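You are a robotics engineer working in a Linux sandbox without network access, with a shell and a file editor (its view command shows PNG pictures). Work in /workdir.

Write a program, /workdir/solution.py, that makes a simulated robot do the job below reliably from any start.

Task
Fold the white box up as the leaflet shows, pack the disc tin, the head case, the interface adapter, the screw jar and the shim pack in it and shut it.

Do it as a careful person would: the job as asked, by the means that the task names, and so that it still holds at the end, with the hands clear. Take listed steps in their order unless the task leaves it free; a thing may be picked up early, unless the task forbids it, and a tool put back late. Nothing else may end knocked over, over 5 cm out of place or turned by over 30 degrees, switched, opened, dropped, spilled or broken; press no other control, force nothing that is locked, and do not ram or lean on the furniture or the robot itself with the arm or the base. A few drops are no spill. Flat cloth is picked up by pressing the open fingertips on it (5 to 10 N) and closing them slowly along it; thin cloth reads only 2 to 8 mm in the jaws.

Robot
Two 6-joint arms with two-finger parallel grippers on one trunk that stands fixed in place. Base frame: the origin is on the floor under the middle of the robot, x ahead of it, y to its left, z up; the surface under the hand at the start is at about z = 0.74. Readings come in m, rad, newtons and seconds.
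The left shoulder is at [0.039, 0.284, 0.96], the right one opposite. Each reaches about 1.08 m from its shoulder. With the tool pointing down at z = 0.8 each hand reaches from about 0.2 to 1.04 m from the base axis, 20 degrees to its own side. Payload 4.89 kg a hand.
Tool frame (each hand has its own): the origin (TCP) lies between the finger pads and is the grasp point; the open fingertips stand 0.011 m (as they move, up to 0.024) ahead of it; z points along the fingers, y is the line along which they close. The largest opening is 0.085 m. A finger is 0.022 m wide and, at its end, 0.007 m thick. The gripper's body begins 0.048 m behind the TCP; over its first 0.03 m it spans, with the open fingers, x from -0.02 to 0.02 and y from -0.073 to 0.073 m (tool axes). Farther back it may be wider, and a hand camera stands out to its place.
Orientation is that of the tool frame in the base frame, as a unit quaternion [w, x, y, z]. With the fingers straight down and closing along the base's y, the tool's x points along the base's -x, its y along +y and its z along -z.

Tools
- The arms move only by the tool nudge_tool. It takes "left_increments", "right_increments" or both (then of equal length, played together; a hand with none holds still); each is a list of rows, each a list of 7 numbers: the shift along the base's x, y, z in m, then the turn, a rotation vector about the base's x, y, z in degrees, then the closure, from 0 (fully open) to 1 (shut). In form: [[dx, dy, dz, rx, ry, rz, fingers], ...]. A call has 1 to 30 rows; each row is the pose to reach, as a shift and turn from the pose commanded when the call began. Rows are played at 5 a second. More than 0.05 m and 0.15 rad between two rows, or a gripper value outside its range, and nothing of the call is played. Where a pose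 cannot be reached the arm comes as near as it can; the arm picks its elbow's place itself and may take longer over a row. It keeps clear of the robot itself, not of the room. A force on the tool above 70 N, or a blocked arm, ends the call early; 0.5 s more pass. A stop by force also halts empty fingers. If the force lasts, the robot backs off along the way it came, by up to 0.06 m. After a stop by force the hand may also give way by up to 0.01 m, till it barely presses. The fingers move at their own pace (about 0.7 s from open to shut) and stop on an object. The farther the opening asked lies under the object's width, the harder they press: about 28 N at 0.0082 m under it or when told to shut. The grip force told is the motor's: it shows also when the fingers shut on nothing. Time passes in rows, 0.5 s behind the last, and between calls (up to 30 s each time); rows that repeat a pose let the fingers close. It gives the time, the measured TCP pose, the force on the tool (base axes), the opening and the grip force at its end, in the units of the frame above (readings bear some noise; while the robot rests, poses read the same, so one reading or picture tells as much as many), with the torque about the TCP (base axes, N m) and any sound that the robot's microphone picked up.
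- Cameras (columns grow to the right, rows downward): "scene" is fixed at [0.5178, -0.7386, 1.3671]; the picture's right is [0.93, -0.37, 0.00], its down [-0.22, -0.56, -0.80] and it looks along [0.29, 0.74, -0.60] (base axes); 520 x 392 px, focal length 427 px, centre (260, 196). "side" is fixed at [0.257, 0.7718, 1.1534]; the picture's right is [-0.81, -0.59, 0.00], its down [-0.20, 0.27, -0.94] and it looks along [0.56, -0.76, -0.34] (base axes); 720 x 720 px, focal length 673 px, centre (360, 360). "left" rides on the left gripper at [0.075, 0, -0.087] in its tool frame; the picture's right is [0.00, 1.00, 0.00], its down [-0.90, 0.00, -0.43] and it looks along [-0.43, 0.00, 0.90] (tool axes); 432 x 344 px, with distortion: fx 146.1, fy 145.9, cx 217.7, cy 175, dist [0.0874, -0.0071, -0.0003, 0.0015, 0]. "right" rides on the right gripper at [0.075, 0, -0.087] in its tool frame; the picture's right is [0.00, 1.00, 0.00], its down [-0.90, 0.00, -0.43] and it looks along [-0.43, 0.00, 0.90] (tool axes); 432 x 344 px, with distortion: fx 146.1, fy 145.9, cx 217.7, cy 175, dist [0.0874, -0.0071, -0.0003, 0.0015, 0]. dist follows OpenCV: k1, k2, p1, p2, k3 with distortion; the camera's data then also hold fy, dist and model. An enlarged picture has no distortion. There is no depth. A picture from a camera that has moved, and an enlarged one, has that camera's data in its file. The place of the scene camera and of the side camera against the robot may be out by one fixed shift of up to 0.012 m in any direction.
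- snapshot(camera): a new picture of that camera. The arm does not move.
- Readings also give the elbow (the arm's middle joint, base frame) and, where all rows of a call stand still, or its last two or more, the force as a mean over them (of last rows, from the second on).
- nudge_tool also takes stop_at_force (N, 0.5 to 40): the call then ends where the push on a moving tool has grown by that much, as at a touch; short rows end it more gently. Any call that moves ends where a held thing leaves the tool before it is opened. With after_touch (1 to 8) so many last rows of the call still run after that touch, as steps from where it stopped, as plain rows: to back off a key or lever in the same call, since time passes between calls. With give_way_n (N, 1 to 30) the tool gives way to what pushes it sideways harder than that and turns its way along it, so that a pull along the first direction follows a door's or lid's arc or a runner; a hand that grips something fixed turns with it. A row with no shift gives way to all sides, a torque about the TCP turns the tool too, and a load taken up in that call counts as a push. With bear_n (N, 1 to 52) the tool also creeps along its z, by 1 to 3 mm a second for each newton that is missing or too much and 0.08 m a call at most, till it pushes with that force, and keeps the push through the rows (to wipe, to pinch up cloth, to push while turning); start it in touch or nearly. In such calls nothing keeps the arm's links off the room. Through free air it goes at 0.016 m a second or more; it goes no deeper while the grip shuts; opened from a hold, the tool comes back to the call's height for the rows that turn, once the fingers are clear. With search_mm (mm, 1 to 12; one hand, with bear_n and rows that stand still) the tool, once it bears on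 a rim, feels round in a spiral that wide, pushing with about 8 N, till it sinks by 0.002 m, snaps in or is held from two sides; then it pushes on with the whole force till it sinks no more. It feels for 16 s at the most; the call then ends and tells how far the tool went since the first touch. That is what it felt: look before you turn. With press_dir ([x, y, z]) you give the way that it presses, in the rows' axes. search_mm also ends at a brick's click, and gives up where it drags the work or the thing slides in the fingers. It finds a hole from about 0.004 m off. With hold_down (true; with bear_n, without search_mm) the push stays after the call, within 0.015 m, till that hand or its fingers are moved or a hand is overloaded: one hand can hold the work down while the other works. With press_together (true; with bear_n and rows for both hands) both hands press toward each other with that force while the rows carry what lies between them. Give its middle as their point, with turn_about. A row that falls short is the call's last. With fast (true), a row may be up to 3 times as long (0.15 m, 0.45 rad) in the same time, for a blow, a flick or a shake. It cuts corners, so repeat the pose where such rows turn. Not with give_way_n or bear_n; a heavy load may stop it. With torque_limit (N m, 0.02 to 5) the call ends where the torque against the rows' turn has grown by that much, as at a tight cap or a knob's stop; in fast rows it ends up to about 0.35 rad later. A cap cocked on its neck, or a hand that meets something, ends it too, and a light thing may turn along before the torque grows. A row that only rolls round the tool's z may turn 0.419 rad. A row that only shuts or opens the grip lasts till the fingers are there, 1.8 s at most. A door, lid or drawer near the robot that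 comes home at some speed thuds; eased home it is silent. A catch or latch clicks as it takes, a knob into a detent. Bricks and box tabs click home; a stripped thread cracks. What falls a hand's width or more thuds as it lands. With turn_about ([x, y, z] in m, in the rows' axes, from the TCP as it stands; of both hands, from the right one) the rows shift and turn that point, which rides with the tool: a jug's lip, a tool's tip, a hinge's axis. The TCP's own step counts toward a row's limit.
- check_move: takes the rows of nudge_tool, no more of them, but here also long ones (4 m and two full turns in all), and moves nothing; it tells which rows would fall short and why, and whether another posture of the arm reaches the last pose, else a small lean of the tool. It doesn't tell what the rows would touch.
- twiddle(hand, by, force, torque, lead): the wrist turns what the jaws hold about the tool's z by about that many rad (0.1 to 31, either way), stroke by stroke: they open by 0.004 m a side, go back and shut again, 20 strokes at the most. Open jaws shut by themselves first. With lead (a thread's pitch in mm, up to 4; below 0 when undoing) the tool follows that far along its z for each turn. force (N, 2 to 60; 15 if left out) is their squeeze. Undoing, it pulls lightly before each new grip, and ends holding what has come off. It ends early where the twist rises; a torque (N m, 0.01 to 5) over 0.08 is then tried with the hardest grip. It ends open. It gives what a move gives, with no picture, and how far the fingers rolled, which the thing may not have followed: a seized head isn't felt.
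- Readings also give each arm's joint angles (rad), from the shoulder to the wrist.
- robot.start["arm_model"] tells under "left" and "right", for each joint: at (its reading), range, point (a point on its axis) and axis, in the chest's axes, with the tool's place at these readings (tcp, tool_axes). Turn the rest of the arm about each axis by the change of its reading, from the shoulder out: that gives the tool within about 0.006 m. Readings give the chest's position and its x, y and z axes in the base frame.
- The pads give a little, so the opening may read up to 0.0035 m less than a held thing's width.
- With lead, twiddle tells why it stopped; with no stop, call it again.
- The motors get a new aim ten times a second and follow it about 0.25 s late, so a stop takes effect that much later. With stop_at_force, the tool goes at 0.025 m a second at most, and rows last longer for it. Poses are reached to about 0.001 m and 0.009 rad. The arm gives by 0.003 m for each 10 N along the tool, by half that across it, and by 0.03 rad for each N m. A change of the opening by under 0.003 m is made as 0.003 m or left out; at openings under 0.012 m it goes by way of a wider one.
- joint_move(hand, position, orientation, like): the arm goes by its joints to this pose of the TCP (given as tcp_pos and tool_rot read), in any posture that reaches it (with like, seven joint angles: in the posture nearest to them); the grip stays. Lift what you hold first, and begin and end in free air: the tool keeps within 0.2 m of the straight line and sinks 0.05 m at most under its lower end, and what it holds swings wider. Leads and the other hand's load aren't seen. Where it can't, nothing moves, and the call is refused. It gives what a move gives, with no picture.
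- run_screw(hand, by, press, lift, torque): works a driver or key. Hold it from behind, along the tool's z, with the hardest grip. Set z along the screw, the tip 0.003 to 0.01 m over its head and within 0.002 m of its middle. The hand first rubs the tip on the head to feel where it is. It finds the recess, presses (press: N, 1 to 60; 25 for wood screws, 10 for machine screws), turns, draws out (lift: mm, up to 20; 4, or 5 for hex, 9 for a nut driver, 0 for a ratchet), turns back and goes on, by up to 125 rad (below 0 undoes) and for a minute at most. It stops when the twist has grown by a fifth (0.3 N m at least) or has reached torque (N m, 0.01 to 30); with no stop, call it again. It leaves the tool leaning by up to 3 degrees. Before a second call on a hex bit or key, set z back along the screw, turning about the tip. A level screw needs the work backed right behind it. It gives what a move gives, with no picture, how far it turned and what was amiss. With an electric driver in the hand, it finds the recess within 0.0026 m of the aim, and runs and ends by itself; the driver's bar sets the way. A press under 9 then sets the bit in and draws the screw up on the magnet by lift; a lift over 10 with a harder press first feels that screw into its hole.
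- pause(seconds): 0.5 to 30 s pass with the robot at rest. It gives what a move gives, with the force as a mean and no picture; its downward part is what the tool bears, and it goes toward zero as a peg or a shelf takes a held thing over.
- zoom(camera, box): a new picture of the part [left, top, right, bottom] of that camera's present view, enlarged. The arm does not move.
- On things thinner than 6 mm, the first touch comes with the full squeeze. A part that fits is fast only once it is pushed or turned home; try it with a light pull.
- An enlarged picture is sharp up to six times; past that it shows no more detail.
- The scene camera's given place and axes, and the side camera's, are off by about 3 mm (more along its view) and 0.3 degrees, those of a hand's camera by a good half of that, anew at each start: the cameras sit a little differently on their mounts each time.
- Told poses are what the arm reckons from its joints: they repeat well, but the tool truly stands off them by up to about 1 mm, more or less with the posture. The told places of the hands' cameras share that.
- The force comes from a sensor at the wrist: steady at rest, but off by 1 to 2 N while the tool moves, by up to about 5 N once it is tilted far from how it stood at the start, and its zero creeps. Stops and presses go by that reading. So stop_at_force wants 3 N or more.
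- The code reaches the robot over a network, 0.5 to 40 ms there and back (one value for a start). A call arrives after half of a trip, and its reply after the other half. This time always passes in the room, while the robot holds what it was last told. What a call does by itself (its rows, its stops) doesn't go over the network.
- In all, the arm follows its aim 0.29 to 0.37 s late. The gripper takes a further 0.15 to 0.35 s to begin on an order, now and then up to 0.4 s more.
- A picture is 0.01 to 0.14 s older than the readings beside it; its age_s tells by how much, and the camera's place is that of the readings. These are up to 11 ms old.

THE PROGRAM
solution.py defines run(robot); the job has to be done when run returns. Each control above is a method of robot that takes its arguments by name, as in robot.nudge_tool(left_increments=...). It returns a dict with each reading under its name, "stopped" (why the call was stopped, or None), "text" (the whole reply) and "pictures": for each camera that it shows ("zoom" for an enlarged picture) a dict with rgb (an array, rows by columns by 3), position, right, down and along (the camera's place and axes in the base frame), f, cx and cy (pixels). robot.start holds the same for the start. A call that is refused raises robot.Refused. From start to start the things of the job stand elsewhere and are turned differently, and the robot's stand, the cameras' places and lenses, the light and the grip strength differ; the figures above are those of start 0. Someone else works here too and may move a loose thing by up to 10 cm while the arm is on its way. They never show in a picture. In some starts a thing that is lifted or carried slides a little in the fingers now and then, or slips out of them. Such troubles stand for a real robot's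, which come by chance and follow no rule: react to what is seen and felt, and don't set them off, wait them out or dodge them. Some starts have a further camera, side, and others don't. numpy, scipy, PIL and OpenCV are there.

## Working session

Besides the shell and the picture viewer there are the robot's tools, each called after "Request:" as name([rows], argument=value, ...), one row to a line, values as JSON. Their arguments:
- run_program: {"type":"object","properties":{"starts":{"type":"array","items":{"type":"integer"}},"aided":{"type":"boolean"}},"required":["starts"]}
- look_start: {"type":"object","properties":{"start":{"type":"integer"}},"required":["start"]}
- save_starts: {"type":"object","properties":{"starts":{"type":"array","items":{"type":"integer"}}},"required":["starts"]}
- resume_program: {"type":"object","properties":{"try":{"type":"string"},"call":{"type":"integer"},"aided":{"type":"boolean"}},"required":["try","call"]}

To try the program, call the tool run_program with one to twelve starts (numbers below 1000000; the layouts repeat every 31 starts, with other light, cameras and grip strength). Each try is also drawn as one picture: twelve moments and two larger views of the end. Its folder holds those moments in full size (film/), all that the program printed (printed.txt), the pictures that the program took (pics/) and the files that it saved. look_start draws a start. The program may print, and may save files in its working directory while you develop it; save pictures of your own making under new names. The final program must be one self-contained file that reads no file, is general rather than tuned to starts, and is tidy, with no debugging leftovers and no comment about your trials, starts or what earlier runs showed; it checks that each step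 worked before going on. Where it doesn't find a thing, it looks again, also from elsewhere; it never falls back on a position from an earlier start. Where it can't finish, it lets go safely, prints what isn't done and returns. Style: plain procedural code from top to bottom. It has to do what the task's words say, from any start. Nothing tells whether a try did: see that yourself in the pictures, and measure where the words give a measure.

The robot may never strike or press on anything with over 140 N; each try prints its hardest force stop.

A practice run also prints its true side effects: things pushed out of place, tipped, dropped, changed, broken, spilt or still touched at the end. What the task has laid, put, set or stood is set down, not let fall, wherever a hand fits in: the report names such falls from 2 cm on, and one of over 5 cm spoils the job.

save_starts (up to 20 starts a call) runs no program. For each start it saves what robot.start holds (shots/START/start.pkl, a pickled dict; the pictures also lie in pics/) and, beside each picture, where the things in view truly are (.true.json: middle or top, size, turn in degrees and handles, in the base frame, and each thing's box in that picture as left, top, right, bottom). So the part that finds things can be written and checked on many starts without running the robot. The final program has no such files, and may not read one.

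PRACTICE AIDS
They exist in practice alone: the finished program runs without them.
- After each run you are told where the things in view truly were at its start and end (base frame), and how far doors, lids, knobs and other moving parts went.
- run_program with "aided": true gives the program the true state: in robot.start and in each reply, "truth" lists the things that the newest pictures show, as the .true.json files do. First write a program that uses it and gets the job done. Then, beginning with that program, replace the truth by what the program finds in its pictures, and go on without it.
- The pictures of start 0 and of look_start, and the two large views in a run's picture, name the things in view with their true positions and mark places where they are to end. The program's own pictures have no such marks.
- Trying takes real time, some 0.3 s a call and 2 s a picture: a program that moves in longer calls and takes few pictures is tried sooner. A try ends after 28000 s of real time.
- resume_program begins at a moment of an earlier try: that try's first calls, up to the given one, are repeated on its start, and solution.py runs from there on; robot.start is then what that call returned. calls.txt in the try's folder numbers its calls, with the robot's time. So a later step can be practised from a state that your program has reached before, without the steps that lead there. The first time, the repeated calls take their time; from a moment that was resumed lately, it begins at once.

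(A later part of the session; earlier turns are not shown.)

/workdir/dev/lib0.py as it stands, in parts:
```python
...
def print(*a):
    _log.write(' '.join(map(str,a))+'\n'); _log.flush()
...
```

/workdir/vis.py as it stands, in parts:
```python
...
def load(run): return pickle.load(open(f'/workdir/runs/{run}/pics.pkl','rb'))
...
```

```bash
cd /workdir; cat src/d_fold.py src/e_main.py
```

```text
# ---------------------------------------------------------------- helpers for folding

HOLD_POSE = {F: lean(-90, 20), B: lean(90, 20)}
OVER_FRONT_WALL = lean(-90, 36)
CREEP_S = 7


def spot(*P):
    return S.origin + S.axes @ P


def view_from(hand, camera, R, spots, radius):
    """Pictures of some spots from a place of the camera; all is given in the box frame."""
    play({hand: flight(hand, *at(camera, R, LENS))})
    return look(hand, [spot(x, y, 0) for x, y in spots], radius)


def view_from_above(hand, y, roll=0):
    return view_from(hand, (-10, y, 320), turn(UP, roll) @ DOWN, [(-70, y), (70, y)], 125)


def calibrate():
    """Look at the flat blank with each wrist rolled three ways, to learn how the cameras sit on the hands."""
    views = []
    for hand, y in ((F, -80), (B, 200)):
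        park(-hand)
        for roll in (80, -80, 0):
            views += view_from_above(hand, y, roll)
    if not fit_box(views, FRONT_EDGES + SIDE_EDGES + LID_EDGES, calibrate=True):
        raise Failed('the blank is not where it was put')
    show('calibrated %s %s %s %.2f'%(S.box,S.mount['left'],S.mount['right'],np.median(abs(S.fit[0]))))  #D


def relocate(hand, y, edges):
    """Find the box anew by the panels that still lie flat. Returns the views."""
    for shift in (0, 40 * hand):
        before, views = S.box, view_from_above(hand, y + shift)
        for reach in (10, 25):
            set_box(*before)
            if fit_box(views, edges, reach):
                show('relocated %s'%S.box)  #D
                return views
        set_box(*before)
    raise Failed('the box was lost from sight')


def relocate_walls():
    """Find the folded box by the feet of its front wall and its side walls."""
    before, views = S.box, []
    for camera, azimuth in (((170, -230, 250), -75), ((-170, -230, 250), -125), ((170, -300, 280), -75)):
        views += view_from(F, camera, lean(azimuth, 30), [(np.sign(camera[0]) * 30, -25)], 105)
        set_box(*before)
        if len(views) > 1 and fit_box(views, WALL_FEET, 14):
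            show('walls %s'%S.box)  #D
            return
    raise Failed('the box was lost from sight')


def shows_card(views, points):
    """Whether most of some points of the box frame are seen on white card."""
    votes = []
    for view in views:
        colours = sample(view, S.origin + np.array(points, float) @ S.axes.T)
        colours = colours[np.isfinite(colours[:, 0])]
        votes += list(is_grey(colours) & (colours[:, 2] > 0.68 * np.percentile(view.planes[..., 2], 90)))
    log('   card?',np.round(np.mean(votes),2),len(votes),points[0])  #D
    return np.mean(votes) > 0.5 if votes else False


def hold(hand, P, R=None):
    """Press the box's floor on the bench with shut fingers, and keep pressing."""
    R = HOLD_POSE[hand] if R is None else R
    play({hand: [at(P + z * UP, R, lower_tip(R), SHUT) for z in (70, 22)]})
    play({hand: [at(P + UP, R, lower_tip(R))]}, step=6)
    play({hand: [jaws(None)] * 4}, bear_n=25, hold_down=True, press_dir=[0, 0, -1])
    show('held',hand)  #D
    if force(hand)[2] < 12:
        raise Failed('the box could not be held down')


def front(degrees):
    return rise(-Y, degrees)


def back(degrees):
    return rise(Y, degrees)


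def on_lid(wall, lid, along, inward=0, x=0):
    """A point of the lid, with the back wall and the lid raised to these angles from the bench."""
    return np.array([x, 76.5, 1.5]) + 48 * back(wall) + along * back(lid) + inward * back(lid + 90)


def pushing(P, R, direction):
    """The waypoint at which shut fingertips, pushing in a direction, touch a panel at P."""
    P = P - direction * (max(TIP_CORNERS @ R.T @ direction) - 24 * R[:, 2] @ direction)
    P[2] = max(P[2], 5 + 24 * R[2, 2] - min(TIP_CORNERS @ R[2]))
    return at(P, R, width=SHUT)


def finger_at(P, R, width, which):
    """The waypoint that puts the inner edge of one fingertip (-1 or 1 along the tool's y) on P."""
    return at(P, R, (0, which * width / 2, tip_length(width)), width)


# ---------------------------------------------------------------- leaflet step 2: the side walls

def side_arc(outward, R, angles):
    """Shut fingertips that swing a side wall through some angles."""
    points = []
    for angle in angles:
        n = rise(outward, angle + 90)
        stand_off = 1.5 + max(TIP_CORNERS @ R.T @ n) - R @ upper_tip(R) @ n
        points.append(at(86.5 * outward + [0, 30, 1.5] + 36 * rise(outward, angle) - stand_off * n, R, upper_tip(R)))
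    return points


def crease_side(outward, R, start):
    """Fold a side wall far over and keep it there, so that it springs back to about upright."""
    play({B: side_arc(outward, R, np.linspace(start, 152, int((152 - start) / 8) + 2))}, step=10)
    wait(CREEP_S)
    show('side',B)  #D
    play({B: side_arc(outward, R, np.linspace(146, 60, 7)) + [at(130 * outward + [0, 30, 100], R, upper_tip(R))]})


def fold_far_side():
    """Tip the blank up by its overhang, so that a finger gets under the far side."""
    R, tipper = slant(55, 53), HOLD_POSE[F]
    play({F: flight(F, *at([-105, 0, 90], tipper, lower_tip(tipper), SHUT)),
          B: flight(B, *at([140, 30, 110], R, upper_tip(R), SHUT))})
    play({F: [at([-105, 0, 12], tipper, lower_tip(tipper))], B: [at([142, 30, 60], R, upper_tip(R))]})
    play({F: [at([-105, 0, -12], tipper, lower_tip(tipper))]}, step=5)
    show('seesaw',F)  #D
    play({B: [at([140, 30, 25], R, upper_tip(R)), at([118, 30, 20], R, upper_tip(R))]}, step=15)
    play({F: [at([-105, 0, 20], tipper, lower_tip(tipper))]}, step=8)
    hold(F, np.array([10, -40, 3]))
    set_box(*(S.box + [-3.5, 0, 0.7]))
    crease_side(X, R, 35)


def fold_near_side():
    R = slant(140, 48, -1)
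    play({B: flight(B, *at([-145, 30, 70], R, upper_tip(R), SHUT)) + [at([-145, 30, -16], R, upper_tip(R))]})
    crease_side(-X, R, -22)


def fold_sides():
    for outward, fold in ((1, fold_far_side), (-1, fold_near_side)):
        for _ in range(2):
            fold()
            views = relocate(B, 170, LID_EDGES)
            if not shows_card(views, [(outward * x, y, 2) for x in (124, 129) for y in (55, 60, 65)]):
                break
        else:
            raise Failed('a side wall did not fold up')


# ---------------------------------------------------------------- leaflet step 3: the ears

def fold_ear(hand, sx, over, seconds):
    """Push the ear at the hand's end of a side wall round, low down, where the wall does not give way."""
    start, up_wall, inward = slant(hand * (90 - 45 * sx), 35, sx), rise(sx * X, 82), rise(sx * X, 172)

    def way(angle, lift=0):
        a = np.radians(angle)
        along, n = hand * Y * np.cos(a) + inward * np.sin(a), inward * np.cos(a) - hand * Y * np.sin(a)
        P = np.array([sx * 86.5, hand * 73.2, 1.5 + lift]) + 10 * up_wall + 40 * along - 1.5 * n
        return pushing(P, blend(start, DOWN, np.clip((angle - 20) / 70, 0, 1)), n)

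    play({hand: flight(hand, *way(-35, 75), height=100) + [way(-35)]})
    play({hand: [way(angle) for angle in np.r_[-20:50:10, 52:over:12, over]]}, step=12)
    wait(seconds)
    show('ear',hand)  #D
    play({hand: [way(angle) for angle in (125, 100, 75, 55)] + [way(55, 70)]}, step=30)


def fold_ears(hand, over, seconds, y, edges):
    left = [-hand, hand]
    for _ in range(2):
        for sx in left:
            fold_ear(hand, sx, over, seconds)
        views = relocate(hand, y, edges)
        left = [sx for sx in left if shows_card(views, [(sx * x, hand * y, 2) for x in (95, 99) for y in (95, 102, 109)])]
        if not left:
            return
    raise Failed('an ear did not fold in')


def change_holder():
    """Let B hold the box, to free F for the front."""
    P = np.array([20, 48, 3])
    play({B: flight(B, *at(P + 100 * UP, HOLD_POSE[B], width=SHUT))})
    hold(B, P)
    play({F: [shifted(F, 80 * UP)]})
    relocate(F, -130, FRONT_EDGES + LID_EDGES)


# ---------------------------------------------------------------- leaflet steps 4 and 5: the double front wall

def crease_front_wall():
    """Take the front strip from the side, where it overhangs; raise the wall and curl the inner wall over it."""
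    def way(wall, curl, out=0, width=None):
        along, n = front(wall + curl), front(wall + curl + 90)
        P = np.array([-65 - out, -76.7, 1.5]) + 48 * front(wall) + 6.8 * front(wall + curl - min(13, curl / 2)) + 26 * along
        return at(P, orient(X - 0.36 * along - 0.47 * max(0, 1 - (wall + curl) / 85) * n, -along), width=width)

    def through(corners, count=4):
        return [way(*angles) for a, b in zip(corners, corners[1:]) for angles in np.linspace(a, b, count + 1)[1:]]

    p, R, width = way(0, 0, 40, 27)
    play({F: [at([-100, -160, 200], DOWN, width=width), (p + [-20, 0, 90], R, None), (p, R, None), way(0, 0)]})
    show('fork',F)  #D
    play({F: through([(0, 0), (88, 0)], 12)}, step=12)
    play({F: [way(88, 0, width=SHUT)] * 3})
    show('gripped',F)  #D
    gripped = 0.8 < opening(F) < 8
    if gripped:
        play({F: through([(88, 0), (94, 35)], 5) + through([(94, 35), (70, 52), (45, 78), (20, 112), (8, 140)])}, step=12)
        wait(5)
        show('creased',F)  #D
        play({F: through([(8, 140), (30, 88)], 6)}, step=12)
    last = (30, 88) if gripped else (88, 0)
    play({F: [way(*last, width=30)] * 3 + [way(*last, 55)]})
    show('let go',F)  #D
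    if not gripped:
        raise Failed('the front wall could not be gripped')


def close_front_wall():
    """Raise the front wall with one finger and roll the inner wall down behind it with the other."""
    def way(y, z, tilt, width):
        return finger_at([0, y, z], turn(X, tilt) @ DOWN, width, -1)

    def vee(curl):
        inner = (np.array([0, -76.7, 49.5]) + 6.8 * front(90 + min(curl, 90))
                 + np.interp(curl, [100, 125, 140], [23, 28, 38]) * front(90 + curl)
                 + np.interp(curl, [64, 90, 120, 135], [-1.5, 2.5, 2.5, 0]) * front(180 + curl))
        outer = np.array([0, -76.7, np.interp(curl, [64, 90, 120, 140], [34, 31, 28, 19])])
        span = inner - outer
        return way(*outer[1:], np.degrees(np.arctan2(span[2], span[1])), np.linalg.norm(span))

    play({F: [shifted(F, 80 * UP, OPEN), way(-150, 60, 40, OPEN), way(-135, 14, 40, OPEN)]})
    raising = [way(*(np.array([0, -76.7, 1.5]) + 33 * front(a) - 0.5 * front(a + 90))[1:], np.interp(a, [54, 87], [40, 52]), OPEN)
               for a in (30, 42, 54, 64, 72, 80, 86)]
    play({F: raising + [way(-79, 34, 52, width) for width in range(80, 44, -5)] + [vee(60)]}, step=8)
    show('nested',F)  #D
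    for curls in ((66, 72, 78, 84, 90), (97, 104, 111, 118), (124, 129), (133, 137, 140)):
        play({F: [vee(curl) for curl in curls]}, step=6)
        show('close %d'%curls[-1],F)  #D
    play({F: [way(-78.5, z, 0, 33) for z in (15, 10, 5.5)]}, step=6)
    show('low',F,B)  #D
    play({B: [shifted(B, 30 * Y + 90 * UP)]})
    for widths in ((29, 26), (22, 19), (16, 13), (10, 6)):
        play({F: [way(min(-78.5, -73.3 - width / 2), np.interp(width, [10, 28], [8.5, 5.5]), 0, width)
                  for width in widths]}, step=6)
    play({F: [jaws(SHUT)] * 3})
    show('pinched',F)  #D
    pinched = 9 < opening(F) < 30
    play({F: [jaws(34)] * 3 + [shifted(F, 80 * UP), shifted(F, 130 * UP - 100 * Y)]})
    if not pinched:
        raise Failed('the inner wall did not roll over')


def lock_tabs():
    """Squeeze the foot of the double wall between both hands till its two tabs click into their slots."""
    inner, outer = lean(90, 15), lean(-90, 35)

    def both(x, y_inner, y_outer, lift=0):
        return {B: [at([x, y_inner, 11 + lift], inner, upper_tip(inner), SHUT)],
                F: [at([x, y_outer, 15 + lift], outer, upper_tip(outer), SHUT)]}

    for x in (0, 30, -30):
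        if S.clicks >= 2:
            break
        relocate(B, 170, LID_EDGES)
        play({hand: flight(hand, *points[0], height=130) for hand, points in both(x, -20, -100, 70).items()})
        play(both(x, -20, -92))
        play(both(x, -54, -81), step=10)
        idle = force(B)[1] - force(F)[1]
        for step in range(8):
            play(both(x, -60 - 3 * step, min(-79 + 1.3 * step, -73)), step=2)
            show('squeeze %d'%S.clicks,F,B)  #D
            if force(B)[1] - force(F)[1] - idle > (40 if S.clicks >= 2 else 66):
                break
        play(both(x, -50, -92))
        play(both(x, -40, -120, 90))
    if not S.clicks:
        raise Failed('the tabs did not click into their slots')


# ---------------------------------------------------------------- leaflet steps 6 and 7: back wall, lid, flap, wings

LID_REST = 51, 100


def lid_way(lid, out=0):
    """Shut fingertips under the lid when it is raised to an angle; they come from its overhanging wing."""
    R = lean(np.interp(lid, [30, 100], [112, 90]), np.interp(lid, [55, 100, 170], [60, 58, 25]))
    P = on_lid(min(lid - np.clip(lid / 3, 0, 8), 90), lid, np.interp(lid, [0, 40, 120], [108, 100, 125]),
               -np.interp(lid, [0, 30, 100], [29, 14, 10]), np.interp(lid, [85, 115], [-100, 0]))
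    return at(P + out * np.array([-0.8, 0.6, 0]), R, width=SHUT)


def get_under_lid():
    p, R, _ = lid_way(-2, 42)
    play({B: [(p + 140 * UP, R, SHUT), (p, R, None), lid_way(-1)]})


def hold_over_front_wall():
    P = np.array([0, -14, 3])
    play({F: flight(F, *at(P + 90 * UP, OVER_FRONT_WALL, width=SHUT), height=130)})
    hold(F, P, OVER_FRONT_WALL)


def leave_over_front_wall():
    p, R = pose(F)
    play({F: [(p - 100 * R[:, 2], None, None), at([0, -190, 130], OVER_FRONT_WALL)]})


def raise_back_wall():
    get_under_lid()
    play({B: [lid_way(lid) for lid in range(4, 89, 4)]}, step=20)
    show('plate up',B)  #D
    play({B: [lid_way(lid) for lid in range(80, 19, -10)] + [lid_way(20, 60)]}, step=30)
    show('plate rest',B)  #D


def crease_flap():
    """Take the flap from above, bend it up, and press it flat on the lid with the bench behind it."""
    def way(lid, flap, out=0, width=None):
        return at(on_lid(lid, lid, 143.1) + (22 + out) * back(lid + flap), orient(-back(lid + flap), -X), width=width)

    def press(flap, width, lift=0):
        P = on_lid(0, 0, 143.1) + np.interp(flap, [108, 150], [24, 31]) * back(flap) - 1.5 * back(flap + 90)
        P[2] = max(P[2], 6.5)
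        tilt = min(18, np.degrees(np.arcsin((P[2] - 6.5) / 70)))
        return finger_at(P + lift * UP, turn(X, tilt) @ DOWN, width, 1)

    play({B: [shifted(B, 80 * (Y + UP), OPEN), way(32, 0, 60), way(32, 0)]})
    play({B: [way(32, 0, width=SHUT)] * 3})
    show('flap grip',B)  #D
    if not 0.8 < opening(B) < 8:
        raise Failed('the flap could not be gripped')
    play({B: [way(np.interp(flap, [0, 90], [32, 0.3]), flap) for flap in np.linspace(0, 108, 19)]}, step=15)
    show('flap up',B)  #D
    play({B: [press(108, width) for width in range(10, 65, 6)]})
    play({B: [press(flap, 64) for flap in range(114, 181, 6)]})
    wait(CREEP_S)
    show('flap pressed',B)  #D
    play({B: [press(flap, 64) for flap in range(170, 99, -14)] + [press(100, 64, 110)]})


def crease_lid():
    """Swing the lid down on the box once, so that back wall and lid stay up afterwards."""
    get_under_lid()
    play({B: [lid_way(lid) for lid in (*range(4, 123, 4), 122)]}, step=20)
    show('lid up',B)  #D
    leave_over_front_wall()
    play({B: [lid_way(lid) for lid in (*range(126, 167, 4), *range(168, 179, 2))]}, step=20)
    wait(CREEP_S)
    show('lid down',B)  #D
    p, R, _ = lid_way(100)
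    play({B: [lid_way(lid) for lid in range(172, 99, -8)] + [(p + S.axes @ [0, 120, -20], None, None)]}, step=20)
    park(B)


def crease_wing(sx):
    """Take a wing loosely from above and turn it in."""
    def way(angle, width=None, lift=0):
        along = sx * X * np.cos(np.radians(angle)) + back(LID_REST[1] + 90) * np.sin(np.radians(angle))
        return at(on_lid(*LID_REST, 98 + lift, 0, sx * 82.2) + 31 * along, orient(-back(LID_REST[1]), -sx * along), width=width)

    play({B: flight(B, *way(0, 60, 80), height=270) + [way(0)]})
    play({B: [way(0, 8.5)] * 3 + [way(angle) for angle in np.linspace(0, 84, 11)]})
    wait(3)
    show('wing',B)  #D
    play({B: [way(angle) for angle in np.linspace(84, 48, 5)] + [way(48, 21)] * 2 + [way(48, None, 80)]})
    show('wing rest',B)  #D


def fold_box():
    S.tag='cal'  #D
    calibrate()
    S.tag='sides'  #D
    fold_sides()
    S.tag='ears'  #D
    fold_ears(B, 168, 5, 170, LID_EDGES)
    change_holder()
    fold_ears(F, 152, 3, -130, FRONT_EDGES + LID_EDGES)
    S.tag='front'; S.hide=('back',)  #D
    S.clicks = 0
    crease_front_wall()
    close_front_wall()
    lock_tabs()
    S.tag='lid'; S.hide=('front','side')  #D
    relocate(B, 170, LID_EDGES)
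    hold_over_front_wall()
    S.hide=('front','side','inner','top')  #D
    raise_back_wall()
    crease_flap()
    crease_lid()
    S.tag='walls'; S.hide=('front','side','inner','top','ear')  #D
    relocate_walls()
    hold_over_front_wall()
    for sx in (-1, 1):
        crease_wing(sx)
    park(B)
    leave_over_front_wall()


# ---------------------------------------------------------------- packing

def pack(thing):
    """Bring a part low over the bench and the box's wall, and set it down in its place."""
    for _ in range(5):
        grasp = pick(thing, to_pack=True)
        if grasp is None:
            set_aside(thing)
            continue
        hand, (x, y) = grasp.hand, thing.place

        def holding(x, y, height):
            return grasp_pose(thing, grasp, *spot(x, y, 0)[:2], S.box[2] - 90, height)

        start = S.axes.T @ (pose(hand)[0] - S.origin)
        route = [(np.clip(start[0], 60, 160), -190, 38), (x + 40, -130, 70)] if hand == F else [(215, 260, 38), (215, 40, 38), (190, -20, 70)]
        route += [(x, min(y, 0), 70), (x, y, 60)]
        height = None
        if not play({hand: [(*holding(*point), None) for point in route]}, step=25, carrying=True):
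            height = set_down(grasp, holding(x, y, 3))
        let_go(grasp, 75)
        if hand == B:
            play({B: [(*holding(*point), None) for point in ((x, -20, 90), (215, -20, 120), (215, 200, 200))]})
        else:
            play({F: [(*holding(x, -150, 130), None)]})
        if height is not None:
            S.parts[thing.name] = None
            return
        search_part(thing)
    raise Failed(f'the {thing.name} could not be packed')


def pack_all():
    S.tag='pack'  #D
    for thing in PARTS:
        hand = B if S.parts[thing.name][1] > 0 else F
        park(-hand)
        pack(thing)
        S.todo.remove(f'pack the {thing.name}')
    park(B)


# ---------------------------------------------------------------- leaflet step 8: shutting

def tuck_wings():
    """Pinch both wings in by their edges and lower the lid till they are caught inside the side walls."""
    def way(hand, lid, x, inward, lift=0):
        R = turn(Y, hand * np.interp(lid, [100, 130], [9, 15])) @ turn(X, 25 if hand == F else -10) @ DOWN
        P = on_lid(LID_REST[0] + 0.72 * (lid - 100), lid, 90, inward + hand * np.interp(lid, [100, 130], [3, 0]), hand * x)
        return at(P + lift * UP, R, upper_tip(R), SHUT)

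    def both(*steps, step=45):
        play({hand: [way(hand, *point) for point in steps] for hand in (F, B)}, step)

    play({F: flight(F, *at([-150, -60, 200], lean(-135, 20), width=SHUT)), B: flight(B, *at([150, 70, 220], DOWN, width=SHUT), height=250)})
    both((100, 130, 23, 60), (100, 130, 23), (100, 116, 23))
    both((100, 110, 24), (100, 104, 27), (100, 98, 30), (100, 92, 32), (100, 86, 32), (100, 81.5, 32), step=6)
    show('wings pinched',F,B)  #D
    both(*[(lid, 81.5, np.interp(lid, [100, 150], [32, 28])) for lid in (106, 112, 118, 124, 130)], step=12)
    show('wings seated',F,B)  #D
    both((130, 95, 30), (130, 105, 30, 70), step=12)
    show('wings left',F,B)  #D


def press_lid():
    """Push the lid shut from behind, low down, with F's open jaws as a stop outside the front wall."""
    stop, tips = lean(-90, 32), (-11, 0, tip_length(68))

    def way(wall, lid, along=38):
        return pushing(on_lid(wall, lid, along, -1.5), lean(90, np.interp(lid, [124, 180], [40, 22])), back(lid + 90))

    p, R, _ = way(65, 124)
    play({F: [at([-100, -110, 130], stop, width=68), at([0, -100, 90], stop, tips), at([0, -96, 25], stop, tips)],
          B: [at([100, 130, 170], DOWN, width=SHUT), (p + [0, 40, 40], R, None), (p + [0, 15, 10], R, None)]})
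    play({F: [at([0, -78.5, 25], stop, tips)]}, step=8)
    for angles in ((65, 124), (68, 126), (71, 128), (75, 132), (80, 137), (84, 143), (87, 149), (90, 156)):
        play({B: [way(*angles)]}, step=5)
        show('push',B)  #D
    R = lean(90, 22)
    play({B: [shifted(B, 25 * UP), at(on_lid(90, 146, 120, -3), R)]})
    play({B: [at(on_lid(90, lid, 125, -3), R) for lid in range(150, 181, 3)]}, step=8, stop_at_force=20)
    show('pressed',B)  #D
    play({B: [jaws(None)] * 6}, bear_n=8, press_dir=[0, 0, -1])
    show('borne',B)  #D
    play({B: [shifted(B, 100 * UP)], F: [shifted(F, 60 * UP - 40 * Y)]})


def slide_onto_bench():
    """Push the shut box from its overhanging side till all of it stands on the bench."""
    R = lean(180, 30)
    tips = (-11, 0, tip_length(OPEN))
    play({B: flight(B, *at([-110, 0, 25], R, tips, OPEN))})
    play({B: [at([-32, 0, 20], R, tips)]}, step=6, stop_at_force=12)
    show('slid',B)  #D
    set_box(*spot(55, 0, 0)[:2], S.box[2])
    play({B: [shifted(B, -20 * X), shifted(B, 120 * UP - 40 * X)]})


def shut_box():
    S.tag='shut'  #D
    relocate_walls()
    tuck_wings()
    press_lid()
    S.hide=()  #D
    park(F)
    slide_onto_bench()
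    view_from_above(B, 0)  #D
    view_from(B, (0, 260, 200), lean(90, 40), [(0, -40)], 110)  #D


# ---------------------------------------------------------------- the job

def withdraw():
    """Open the jaws and take both hands away."""
    play({hand: [jaws(max(opening(hand) + 12, 20))] * 2 + [shifted(hand, 80 * UP)] for hand in (F, B)}, step=20)
    park(F, B)


def run(robot):
    S.robot, S.reply, S.mirror, S.clicks = robot, robot.start, np.ones(3), 0
    S.width = {name: OPEN for name in ('left', 'right')}
    S.mount = {name: np.zeros(6) for name in S.width}
    S.bench_colour = {name: np.zeros(2) for name in S.width}
    S.parts = {}
    S.todo = ['fold the box'] + [f'pack the {thing.name}' for thing in PARTS] + ['shut the box']
    set_box(0, 0, 0)
    S.robot=Spy(robot); S.tag='survey'  #D
    try:
        prepare()
        fold_box()
        S.todo.remove('fold the box')
        pack_all()
        shut_box()
        S.todo.remove('shut the box')
    except (Failed, robot.Refused) as trouble:
        print(f'Stopped: {trouble}. Not done: {", ".join(S.todo)}.')
        log('FAILED',trouble)  #D
    finally: dump()  #D
    withdraw()
    show('end')  #D
```

```bash
cd /workdir; cat dry.py; cat vis.py
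```

```text
"""dry run of solution.py: no physics; reports reach, joint range, clearances. usage: dry.py [x y yaw] """
import sys, pickle, json, numpy as np, os, importlib.util, glob
from scipy.spatial.transform import Rotation as Rot
from scipy.spatial import cKDTree
def qR(q): return Rot.from_quat([q[1],q[2],q[3],q[0]]).as_matrix()
def Rq(R): q=Rot.from_matrix(R).as_quat(); return [q[3],q[0],q[1],q[2]]
RANGE=np.array([[-2.967,2.967],[-1.658,1.954],[0.035,2.862],[-1.152,4.765],[-2.967,2.967],[-3.054,3.054]])
def arm(h,p,R):
    s=1 if h=='left' else -1; B=np.array([0.06,0.42*s,0.96])
    W=np.asarray(p,float)-0.242*R[:,2]-B
    d=np.hypot(W[0],W[1]); phi=np.arctan2(W[1],W[0])+s*np.arcsin(min(1,0.134/d))
    u=np.array([np.cos(phi),np.sin(phi),0]); n=np.array([-u[1],u[0],0])
    a5=np.cross(R[:,2],n); sn=np.linalg.norm(a5); a5/=sn
    P=W-0.1*a5; r,z=P@u,P[2]; D=np.hypot(r,z)
    el=np.arccos(np.clip((D*D-0.425**2-0.392**2)/(2*0.425*0.392),-1,1))
    q2=np.arctan2(r,z)-np.arctan2(0.392*np.sin(el),0.425+0.392*np.cos(el))
    q4=q2+el+np.arctan2(a5[2],a5@u)
    q5=np.arccos(np.clip(-s*R[:,2]@n,-1,1))
    q6=s*np.arctan2(np.cross(-a5,R[:,0])@(-R[:,2]),-a5@R[:,0])
    E=B+0.425*(np.sin(q2)*u+np.cos(q2)*np.array([0,0,1])); W1=B+r*u+np.array([0,0,z])
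    caps=[(E,W1,0.045),(W1+0.03*s*n,B+P,0.042),(B+P-0.05*a5,B+W,0.042),(B+W-0.05*R[:,2],p-0.13*R[:,2],0.042)]
    return np.array([-s*phi,q2,el,q4,q5,q6]),D/0.817,caps
def boxpts(x0,x1,y0,y1,z0,z1,st=6):
    g=[np.linspace(a,b,max(2,int(np.ceil((b-a)/st))+1)) for a,b in((x0,x1),(y0,y1),(z0,z1))]
    P=np.stack(np.meshgrid(*g,indexing='ij'),-1).reshape(-1,3)
    m=np.zeros(len(P),bool)
    for k,(a,b) in enumerate(((x0,x1),(y0,y1),(z0,z1))): m|=np.isclose(P[:,k],a)|np.isclose(P[:,k],b)
    return P[m]
_g={}
def gripper(op):
    """surface points in tool frame, mm; op opening mm"""
    op=round(op/2)*2
    if op in _g: return _g[op]
    o=op/2; tip=24-13*(op/85)**2; P=[]
    for s in(1,-1):
        Q=[boxpts(-11,11,o,o+6.5,tip-6,tip,3),boxpts(-11,11,o,o+13,tip-44,tip-6,4)]
        for t in np.linspace(0,1,8):
            z=tip-49-t*(41-(24-tip)); yo=(o+29)*(1-t)+(65+8*op/85)*t; yi=(o+6)*(1-t)+10*t; w=15 if t<.3 else 20
            Q.append(boxpts(-w,w,yi,yo,z-5,z,7))
        Q=np.concatenate(Q); Q[:,1]*=s; P.append(Q)
    P+=[boxpts(-20,20,-55,55,-91,-66,8),boxpts(-37,37,-40,40,-140,-101,10),boxpts(-58,-35,-20,20,-126,-83,8),boxpts(68,100,-20,20,-126,-86,8)]
    _g[op]=np.concatenate(P); return _g[op]
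def segd(P,a,b):
    t=np.clip((P-a)@(b-a)/((b-a)@(b-a)),0,1); return np.linalg.norm(P-a-t[:,None]*(b-a),axis=1)
class Mock:
    class Refused(Exception): pass
    def __init__(s,start,edge=0.579):
        s.start=start; s.edge=edge; s.n=0; s.t=0; s.verbose=True; s.bad=0
        s.P={h:(np.array(start[h+'_tcp_pos']),qR(start[h+'_tool_rot'])) for h in('left','right')}
        s.op={h:start[h+'_opening']*1000 for h in s.P}; s.q6={h:arm(h,*s.P[h])[0][5] for h in s.P}
    def reply(s):
        r=dict(stopped=None,text='',time_s=s.t,truth=s.start.get('truth',[]),pictures={})
        for h,(p,R) in s.P.items():
            q=arm(h,p,R)[0]; q[5]=s.q6[h]
            r.update({h+'_tcp_pos':list(p),h+'_tool_rot':Rq(R),h+'_ft_force':[0,0,0],h+'_moment':[0,0,0],h+'_opening':s.op[h]/1000,h+'_grip_force':0,h+'_joint angles':[q[0],q[1],0,*q[2:]]})
        return r
    def check(s,worst):
        pts={};caps={}
        for h,(p,R) in s.P.items():
            q,st,caps[h]=arm(h,p,R); q[5]+=2*np.pi*round((s.q6[h]-q[5])/(2*np.pi)); s.q6[h]=q[5]
            if q[3]<-1.5: q[3]+=2*np.pi
            pts[h]=p+gripper(s.op[h])@R.T/1000
            def w(k,v): worst[k]=min(worst.get(k,9e9),v)
            w(h[0]+' reach',(1-st)*817); w(h[0]+' q5',np.degrees(min(q[4],np.pi-q[4]))-15)
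            m=np.minimum(q-RANGE[:,0],RANGE[:,1]-q); m[2]=9; w(h[0]+' joint%d'%(np.argmin(m)+1),np.degrees(m.min()))
            W=p-0.242*R[:,2]; w(h[0]+' body',1000*(np.hypot(W[0]-0.06,W[1]-(0.42 if h=='left' else -0.42))-0.29))
            Q=pts[h]; dx=np.maximum(s.edge-Q[:,0],0); dz=Q[:,2]-0.74
            w(h[0]+' table',1000*np.where(dx>0,np.hypot(dx,np.maximum(dz,0)),dz).min()+8)
            for a,b,r in caps[h]:
                for c in(a,b): w(h[0]+' armtable',1000*(np.hypot(max(s.edge-c[0],0),max(c[2]-0.74,0))-r))
        w('hands',1000*cKDTree(pts['left']).query(pts['right'][::3])[0].min())
        for h,k in(('left','right'),('right','left')):
            for a,b,r in caps[h]:
                w('arm-hand',1000*(segd(pts[k][::5],a,b).min()-r))
                for c,d,r2 in caps[k]: w('arms',1000*(segd(np.linspace(c,d,8),a,b).min()-r-r2)-20); worst.setdefault('_',99)
    def nudge_tool(s,left_increments=None,right_increments=None,**kw):
        s.n+=1; inc={'left':left_increments,'right':right_increments}; P0=dict(s.P); worst={}
        N=len(left_increments or right_increments); assert N<=30
        for i in range(N):
            for h,rows in inc.items():
                if rows:
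                    r=rows[i]; p,R=P0[h][0]+r[:3],Rot.from_rotvec(np.radians(r[3:6])).as_matrix()@P0[h][1]
                    assert np.linalg.norm(p-s.P[h][0])<=0.0501 and Rot.from_matrix(R@s.P[h][1].T).magnitude()<=(0.419 if np.linalg.norm(p-s.P[h][0])<1e-6 and R[:,2]@s.P[h][1][:,2]>0.99999 else 0.15),(s.n,i)
                    s.P[h]=(p,R); s.op[h]=85*(1-r[6])
            s.check(worst)
        s.t+=N*0.2+0.5
        bad={k:round(v) for k,v in worst.items() if v<10}
        if bad: s.bad+=1; print('call',s.n,'rows',N,bad)
        return s.reply()
    def snapshot(s,camera):
        s.n+=1; r=s.reply(); r['pictures']={camera:s.start['pictures'].get(camera,s.start['pictures']['scene'])}; return r
    def zoom(s,camera,box):
        s.n+=1; r=s.reply(); r['pictures']={'zoom':s.start['pictures'][camera]}; return r
    def pause(s,seconds): s.n+=1; s.t+=seconds; return s.reply()
def load():
    os.makedirs('/tmp/dry',exist_ok=True); os.chdir('/tmp/dry')
    sp=importlib.util.spec_from_file_location('sol','/workdir/solution.py'); m=importlib.util.module_from_spec(sp); sp.loader.exec_module(m); return m
if __name__=='__main__':
    L=pickle.load(open('/workdir/layouts.pkl','rb')); m=load()
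    for n in sys.argv[1:]:
        st=pickle.load(open(f'/workdir/shots/{n}/start.pkl','rb')); st['truth']=list(L[int(n)].values())
        r=Mock(st); print('layout',n); m.run(r); print('calls',r.n,'time %.0f'%r.t)
import pickle,numpy as np,cv2,sys,glob
def load(run): return pickle.load(open(f'/workdir/runs/{run}/pics.pkl','rb'))
def img(e): return list(e['reply']['pictures'].values())[0]
def sheet(ims,cols,name='m.png',h=None):
    if h: ims=[cv2.resize(i,(int(i.shape[1]*h/i.shape[0]),h),interpolation=cv2.INTER_AREA) for i in ims]
    H=max(i.shape[0] for i in ims); W=max(i.shape[1] for i in ims)
    out=np.zeros((H*-(-len(ims)//cols),W*cols,3),np.uint8)
    for k,i in enumerate(ims):
        if i.ndim==2: i=np.dstack([i]*3)
        out[k//cols*H:k//cols*H+i.shape[0],k%cols*W:k%cols*W+i.shape[1]]=i
    cv2.imwrite('/workdir/'+name,out[:,:,::-1])
```

```bash
cd /workdir; python3 -c "
import pickle
L=pickle.load(open('layouts.pkl','rb'))
for k,v in L[1].items(): print(k,v)
for n in range(31):
    b=L[n]['white box']; print(n,[round(x*1000) for x in b['centre'][:2]],b['yaw'],[ (k[:6],[round(x*1000) for x in v['centre'][:2]]) for k,v in L[n].items() if 'white box' not in k])
" | cut -c1-330; cat t_outline.py; ls runs | tail -8
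```

```text
white box {'name': 'white box', 'centre': [0.762, -0.059, 0.741], 'size': [0.173, 0.153, 0.003], 'yaw': -4.0, 'tilt': 0, 'foot_top_z': [0.74, 0.743], 'box': [135, 174, 186, 219]}
disc tin {'name': 'disc tin', 'centre': [0.851, 0.344, 0.748], 'size': [0.053, 0.053, 0.017], 'yaw': -104.0, 'tilt': 0, 'foot_top_z': [0.74, 0.757]}
white box inside {'name': 'white box inside', 'top': [0.762, -0.057, 0.743], 'size': [0.146, 0.116], 'yaw': -4.0}
head case {'name': 'head case', 'centre': [0.949, 0.269, 0.749], 'size': [0.048, 0.036, 0.018], 'yaw': 97.0, 'tilt': 0, 'foot_top_z': [0.74, 0.758], 'box': [246, 233, 260, 244]}
interface adapter {'name': 'interface adapter', 'centre': [0.648, -0.348, 0.748], 'size': [0.051, 0.032, 0.016], 'yaw': -95.0, 'tilt': 0, 'foot_top_z': [0.74, 0.756], 'box': [40, 162, 68, 175]}
screw jar {'name': 'screw jar', 'centre': [0.916, -0.324, 0.75], 'size': [0.032, 0.032, 0.021], 'yaw': 75.0, 'tilt': 0, 'foot_top_z': [0.74, 0.761], 'box': [88, 230, 102, 241]}
shim pack {'name': 'shim pack', 'centre': [0.614, -0.242, 0.748], 'size': [0.042, 0.024, 0.016], 'yaw': 46.0, 'tilt': 0, 'foot_top_z': [0.74, 0.756], 'box': [76, 149, 100, 166]}
white box inner wall {'name': 'white box inner wall', 'centre': [0.752, -0.214, 0.741], 'handles': [[0.751, -0.229, 0.741]], 'moves': 'turns', 'axis': [-1.0, 0.07, 0.0], 'pivot': [0.753, -0.19, 0.741], 'now': 0.0, 'shut_open': [90.0, 0.0], 'box': [101, 174, 128, 217]}
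white box wall top {'name': 'white box wall top', 'centre': [0.754, -0.187, 0.741], 'moves': 'turns', 'axis': [-1.0, 0.07, 0.0], 'pivot': [0.754, -0.183, 0.741], 'now': -0.0, 'shut_open': [90.0, 0.0], 'box': [117, 174, 130, 217]}
white box front wall {'name': 'white box front wall', 'centre': [0.755, -0.16, 0.741], 'moves': 'turns', 'axis': [-1.0, 0.07, 0.0], 'pivot': [0.757, -0.136, 0.741], 'now': -0.0, 'shut_open': [90.0, 0.0], 'box': [118, 173, 142, 217]}
white box left front ear {'name': 'white box left front ear', 'centre': [0.645, -0.154, 0.741], 'handles': [[0.653, -0.177, 0.741]], 'moves': 'turns', 'axis': [-1.0, 0.07, 0.0], 'pivot': [0.646, -0.125, 0.741], 'now': -0.0, 'shut_open': [90.0, 0.0], 'box': [114, 160, 136, 173]}
white box right front ear {'name': 'white box right front ear', 'centre': [0.866, -0.169, 0.741], 'handles': [[0.86, -0.191, 0.741]], 'moves': 'turns', 'axis': [-1.0, 0.07, 0.0], 'pivot': [0.868, -0.14, 0.741], 'now': -0.0, 'shut_open': [90.0, 0.0]}
white box left lid wing {'name': 'white box left lid wing', 'centre': [0.676, 0.146, 0.741], 'handles': [[0.663, 0.158, 0.741]], 'moves': 'turns', 'axis': [0.07, 1.0, 0.0], 'pivot': [0.694, 0.142, 0.741], 'now': 0.0, 'shut_open': [90.0, 0.0], 'box': [201, 168, 241, 182]}
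white box left back ear {'name': 'white box left back ear', 'centre': [0.659, 0.048, 0.741], 'handles': [[0.67, 0.068, 0.741]], 'moves': 'turns', 'axis': [1.0, -0.07, 0.0], 'pivot': [0.656, 0.021, 0.741], 'now': 0.0, 'shut_open': [90.0, 0.0], 'box': [183, 164, 201, 177]}
white box left side {'name': 'white box left side', 'centre': [0.652, -0.052, 0.741], 'moves': 'turns', 'axis': [0.07, 1.0, 0.0], 'pivot': [0.676, -0.053, 0.741], 'now': 0.0, 'shut_open': [90.0, 0.0], 'box': [134, 160, 184, 177]}
white box lid {'name': 'white box lid', 'centre': [0.775, 0.137, 0.741], 'moves': 'turns', 'axis': [1.0, -0.07, 0.0], 'pivot': [0.771, 0.065, 0.741], 'now': 0.0, 'shut_open': [90.0, 0.0], 'box': [199, 179, 243, 220]}
0 [765, 23] -164.0 [('disc t', [812, 448]), ('head c', [923, 224]), ('interf', [912, -346]), ('screw ', [638, -291]), ('shim p', [779, -392])]
1 [762, -59] -4.0 [('disc t', [851, 344]), ('head c', [949, 269]), ('interf', [648, -348]), ('screw ', [916, -324]), ('shim p', [614, -242])]
2 [814, -32] 11.0 [('disc t', [944, 458]), ('head c', [847, 373]), ('interf', [727, -248]), ('screw ', [638, -214]), ('shim p', [687, -370])]
3 [789, -121] -6.0 [('disc t', [686, 206]), ('head c', [726, 353]), ('interf', [993, -347]), ('screw ', [792, -378]), ('shim p', [735, -331])]
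4 [804, 19] 10.0 [('disc t', [755, 422]), ('head c', [619, 41]), ('interf', [1079, -212]), ('screw ', [626, -118]), ('shim p', [697, -254])]
5 [806, -135] 19.0 [('disc t', [856, 188]), ('head c', [861, 297]), ('interf', [643, -375]), ('screw ', [640, -307]), ('shim p', [865, -379])]
6 [791, -89] 8.0 [('disc t', [966, 330]), ('head c', [727, 336]), ('interf', [933, -353]), ('screw ', [624, -151]), ('shim p', [669, -382])]
7 [761, -34] -18.0 [('disc t', [665, 295]), ('head c', [779, 381]), ('interf', [1087, -282]), ('screw ', [975, -293]), ('shim p', [744, -317])]
8 [767, -60] -14.0 [('disc t', [687, 351]), ('head c', [877, 428]), ('interf', [1010, -269]), ('screw ', [1004, -186]), ('shim p', [683, -369])]
9 [828, -143] 21.0 [('disc t', [738, 206]), ('head c', [1009, 105]), ('interf', [754, -360]), ('screw ', [748, -448]), ('shim p', [647, -387])]
10 [789, -15] -2.0 [('disc t', [635, 149]), ('head c', [640, 286]), ('interf', [611, 33]), ('screw ', [968, -310]), ('shim p', [664, -222])]
11 [815, -89] 33.0 [('disc t', [828, 233]), ('head c', [946, 68]), ('interf', [715, -453]), ('screw ', [659, -293]), ('shim p', [870, -423])]
12 [786, -57] -31.0 [('disc t', [697, 185]), ('head c', [945, 287]), ('interf', [714, -333]), ('screw ', [917, -423]), ('shim p', [833, -345])]
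13 [798, 4] -13.0 [('disc t', [863, 392]), ('head c', [676, 203]), ('interf', [808, -273]), ('screw ', [740, -213]), ('shim p', [860, -347])]
14 [809, -40] 1.0 [('disc t', [789, 373]), ('head c', [1079, 225]), ('interf', [678, -301]), ('screw ', [636, -204]), ('shim p', [629, -119])]
15 [820, -133] 1.0 [('disc t', [725, 357]), ('head c', [875, 404]), ('interf', [638, 59]), ('screw ', [675, -361]), ('shim p', [963, -306])]
16 [820, 6] 10.0 [('disc t', [719, 375]), ('head c', [834, 415]), ('interf', [982, -255]), ('screw ', [878, -317]), ('shim p', [731, -227])]
17 [805, -139] 0.0 [('disc t', [755, 233]), ('head c', [930, 236]), ('interf', [997, -214]), ('screw ', [672, -454]), ('shim p', [629, -127])]
18 [752, -113] -9.0 [('disc t', [692, 337]), ('head c', [629, 65]), ('interf', [934, -258]), ('screw ', [703, -369]), ('shim p', [1062, -312])]
19 [773, 17] -38.0 [('disc t', [720, 355]), ('head c', [728, 254]), ('interf', [982, -92]), ('screw ', [707, -290]), ('shim p', [818, -325])]
20 [759, 78] 23.0 [('disc t', [890, 359]), ('head c', [805, 461]), ('interf', [694, -160]), ('screw ', [914, -220]), ('shim p', [931, -70])]
21 [820, -89] 19.0 [('disc t', [817, 282]), ('head c', [691, 325]), ('interf', [682, -409]), ('screw ', [971, -251]), ('shim p', [768, -347])]
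22 [743, -41] 3.0 [('disc t', [711, 343]), ('head c', [926, 204]), ('interf', [689, -318]), ('screw ', [634, -255]), ('shim p', [851, -356])]
23 [803, -69] 0.0 [('disc t', [756, 311]), ('head c', [840, 305]), ('interf', [757, -410]), ('screw ', [874, -413]), ('shim p', [643, -237])]
24 [775, -29] -30.0 [('disc t', [917, 335]), ('head c', [782, 332]), ('interf', [968, -374]), ('screw ', [710, -417]), ('shim p', [1024, -173])]
25 [828, -57] 2.0 [('disc t', [662, 329]), ('head c', [833, 341]), ('interf', [648, -156]), ('screw ', [874, -284]), ('shim p', [931, -345])]
26 [816, -190] 25.0 [('disc t', [958, 242]), ('head c', [734, 215]), ('interf', [801, -464]), ('screw ', [1024, -166]), ('shim p', [906, -434])]
27 [727, 172] -152.0 [('disc t', [850, 417]), ('head c', [1059, 333]), ('interf', [734, -263]), ('screw ', [651, -60]), ('shim p', [650, -185])]
28 [809, 114] 18.0 [('disc t', [617, 139]), ('head c', [645, 468]), ('interf', [791, -125]), ('screw ', [777, -240]), ('shim p', [626, -285])]
29 [842, -98] 27.0 [('disc t', [709, 296]), ('head c', [885, 333]), ('interf', [715, -316]), ('screw ', [871, -371]), ('shim p', [698, -226])]
30 [764, -63] 151.0 [('disc t', [806, 284]), ('head c', [945, 385]), ('interf', [692, -410]), ('screw ', [764, -405]), ('shim p', [875, -229])]
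from vis import *
import time
src=open('src/a_core.py').read()+open('src/b_vision.py').read(); exec(src)
np.set_printoptions(precision=2,suppress=True,linewidth=200)
def views(P,tag,kind='zoom'):
    out=[]
    for e in P:
        if e['tag']==tag and e['k']==kind:
            S.reply=e['reply']; c=e['kw']['camera']; d=img(e)
            if c+'_tool_rot' not in S.reply:
                a=np.radians(25.5); R=np.array([d['right'],d['down'],d['along']]).T@np.array([[0,1,0],[-np.cos(a),0,-np.sin(a)],[-np.sin(a),0,np.cos(a)]]); q=Rotation.from_matrix(R).as_quat()
                S.reply[c+'_tool_rot']=[q[3],*q[:3]]; S.reply[c+'_tcp_pos']=d['position']-R@LENS/1000
            out.append(as_view(1 if e['kw']['camera']=='left' else -1,img(e)))
    return out
def setup(P):
    S.mirror=np.ones(3); S.mount={'left':np.zeros(6),'right':np.zeros(6)}; S.bench_colour={'left':(0,0),'right':(0,0)}
    for v in views(P,'survey','snapshot'):
        c=sample(v,grid(620,900,*sorted([0,550*(1 if v.side=='left' else -1)]),8,0)).reshape(-1,3); c=c[np.isfinite(c[:,0])]
        c=c[c[:,0]-c[:,1]>np.percentile(c[:,0]-c[:,1],80)-0.1]; S.bench_colour[v.side]=np.median(c[:,:2],0)
if __name__=='__main__':
  R={}
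  for run in sorted(glob.glob('runs/038*')):
    P=load(run[5:]); setup(P); b=P[0]['truth']['white box']; set_box(b['centre'][0]*1000+3,b['centre'][1]*1000-2,b['yaw']+0.5)
    E=FRONT_EDGES+SIDE_EDGES+LID_EDGES
    ok=fit_box(views(P,'survey'),E,calibrate=True); b0=S.box.copy(); t=time.time()
    ok2=fit_box(views(P,'cal'),E,calibrate=True); r,seen=S.fit
    print(run,ok,ok2,b['centre'],b['yaw'],b0,S.box,S.mount['right'],S.mount['left'],len(r),np.median(abs(r)).round(2),round(time.time()-t,1))
    fit_box(views(P,'survey'),E); print('   survey again',S.box)
    pts=np.concatenate([s[2] for s in seen]); out=np.concatenate([s[1][:,2] for s in seen])
    for p,e,z in zip(pts,r,out):
        for k,(a,c) in enumerate(np.array(E)):
            q=np.array([abs(p[0]),p[1]]); t=(q-a)@(c-a)/((c-a)@(c-a))
            if -0.01<t<1.01 and np.linalg.norm(a+t*(c-a)-q)<0.01: R.setdefault(k,[]).append((t,e,z))
  for k in sorted(R):
    v=np.array(R[k]); print(E[k],len(v),'start %.2f end %.2f'%(np.median(v[v[:,0]<.35,1]),np.median(v[v[:,0]>.65,1])),'z0 %.2f z3 %.2f'%(np.median(v[v[:,2]==0,1]),np.median(v[v[:,2]==3,1])))
036_start1
037_start1
038_start12
038_start19
038_start21
038_start27
038_start30
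038_start4
```

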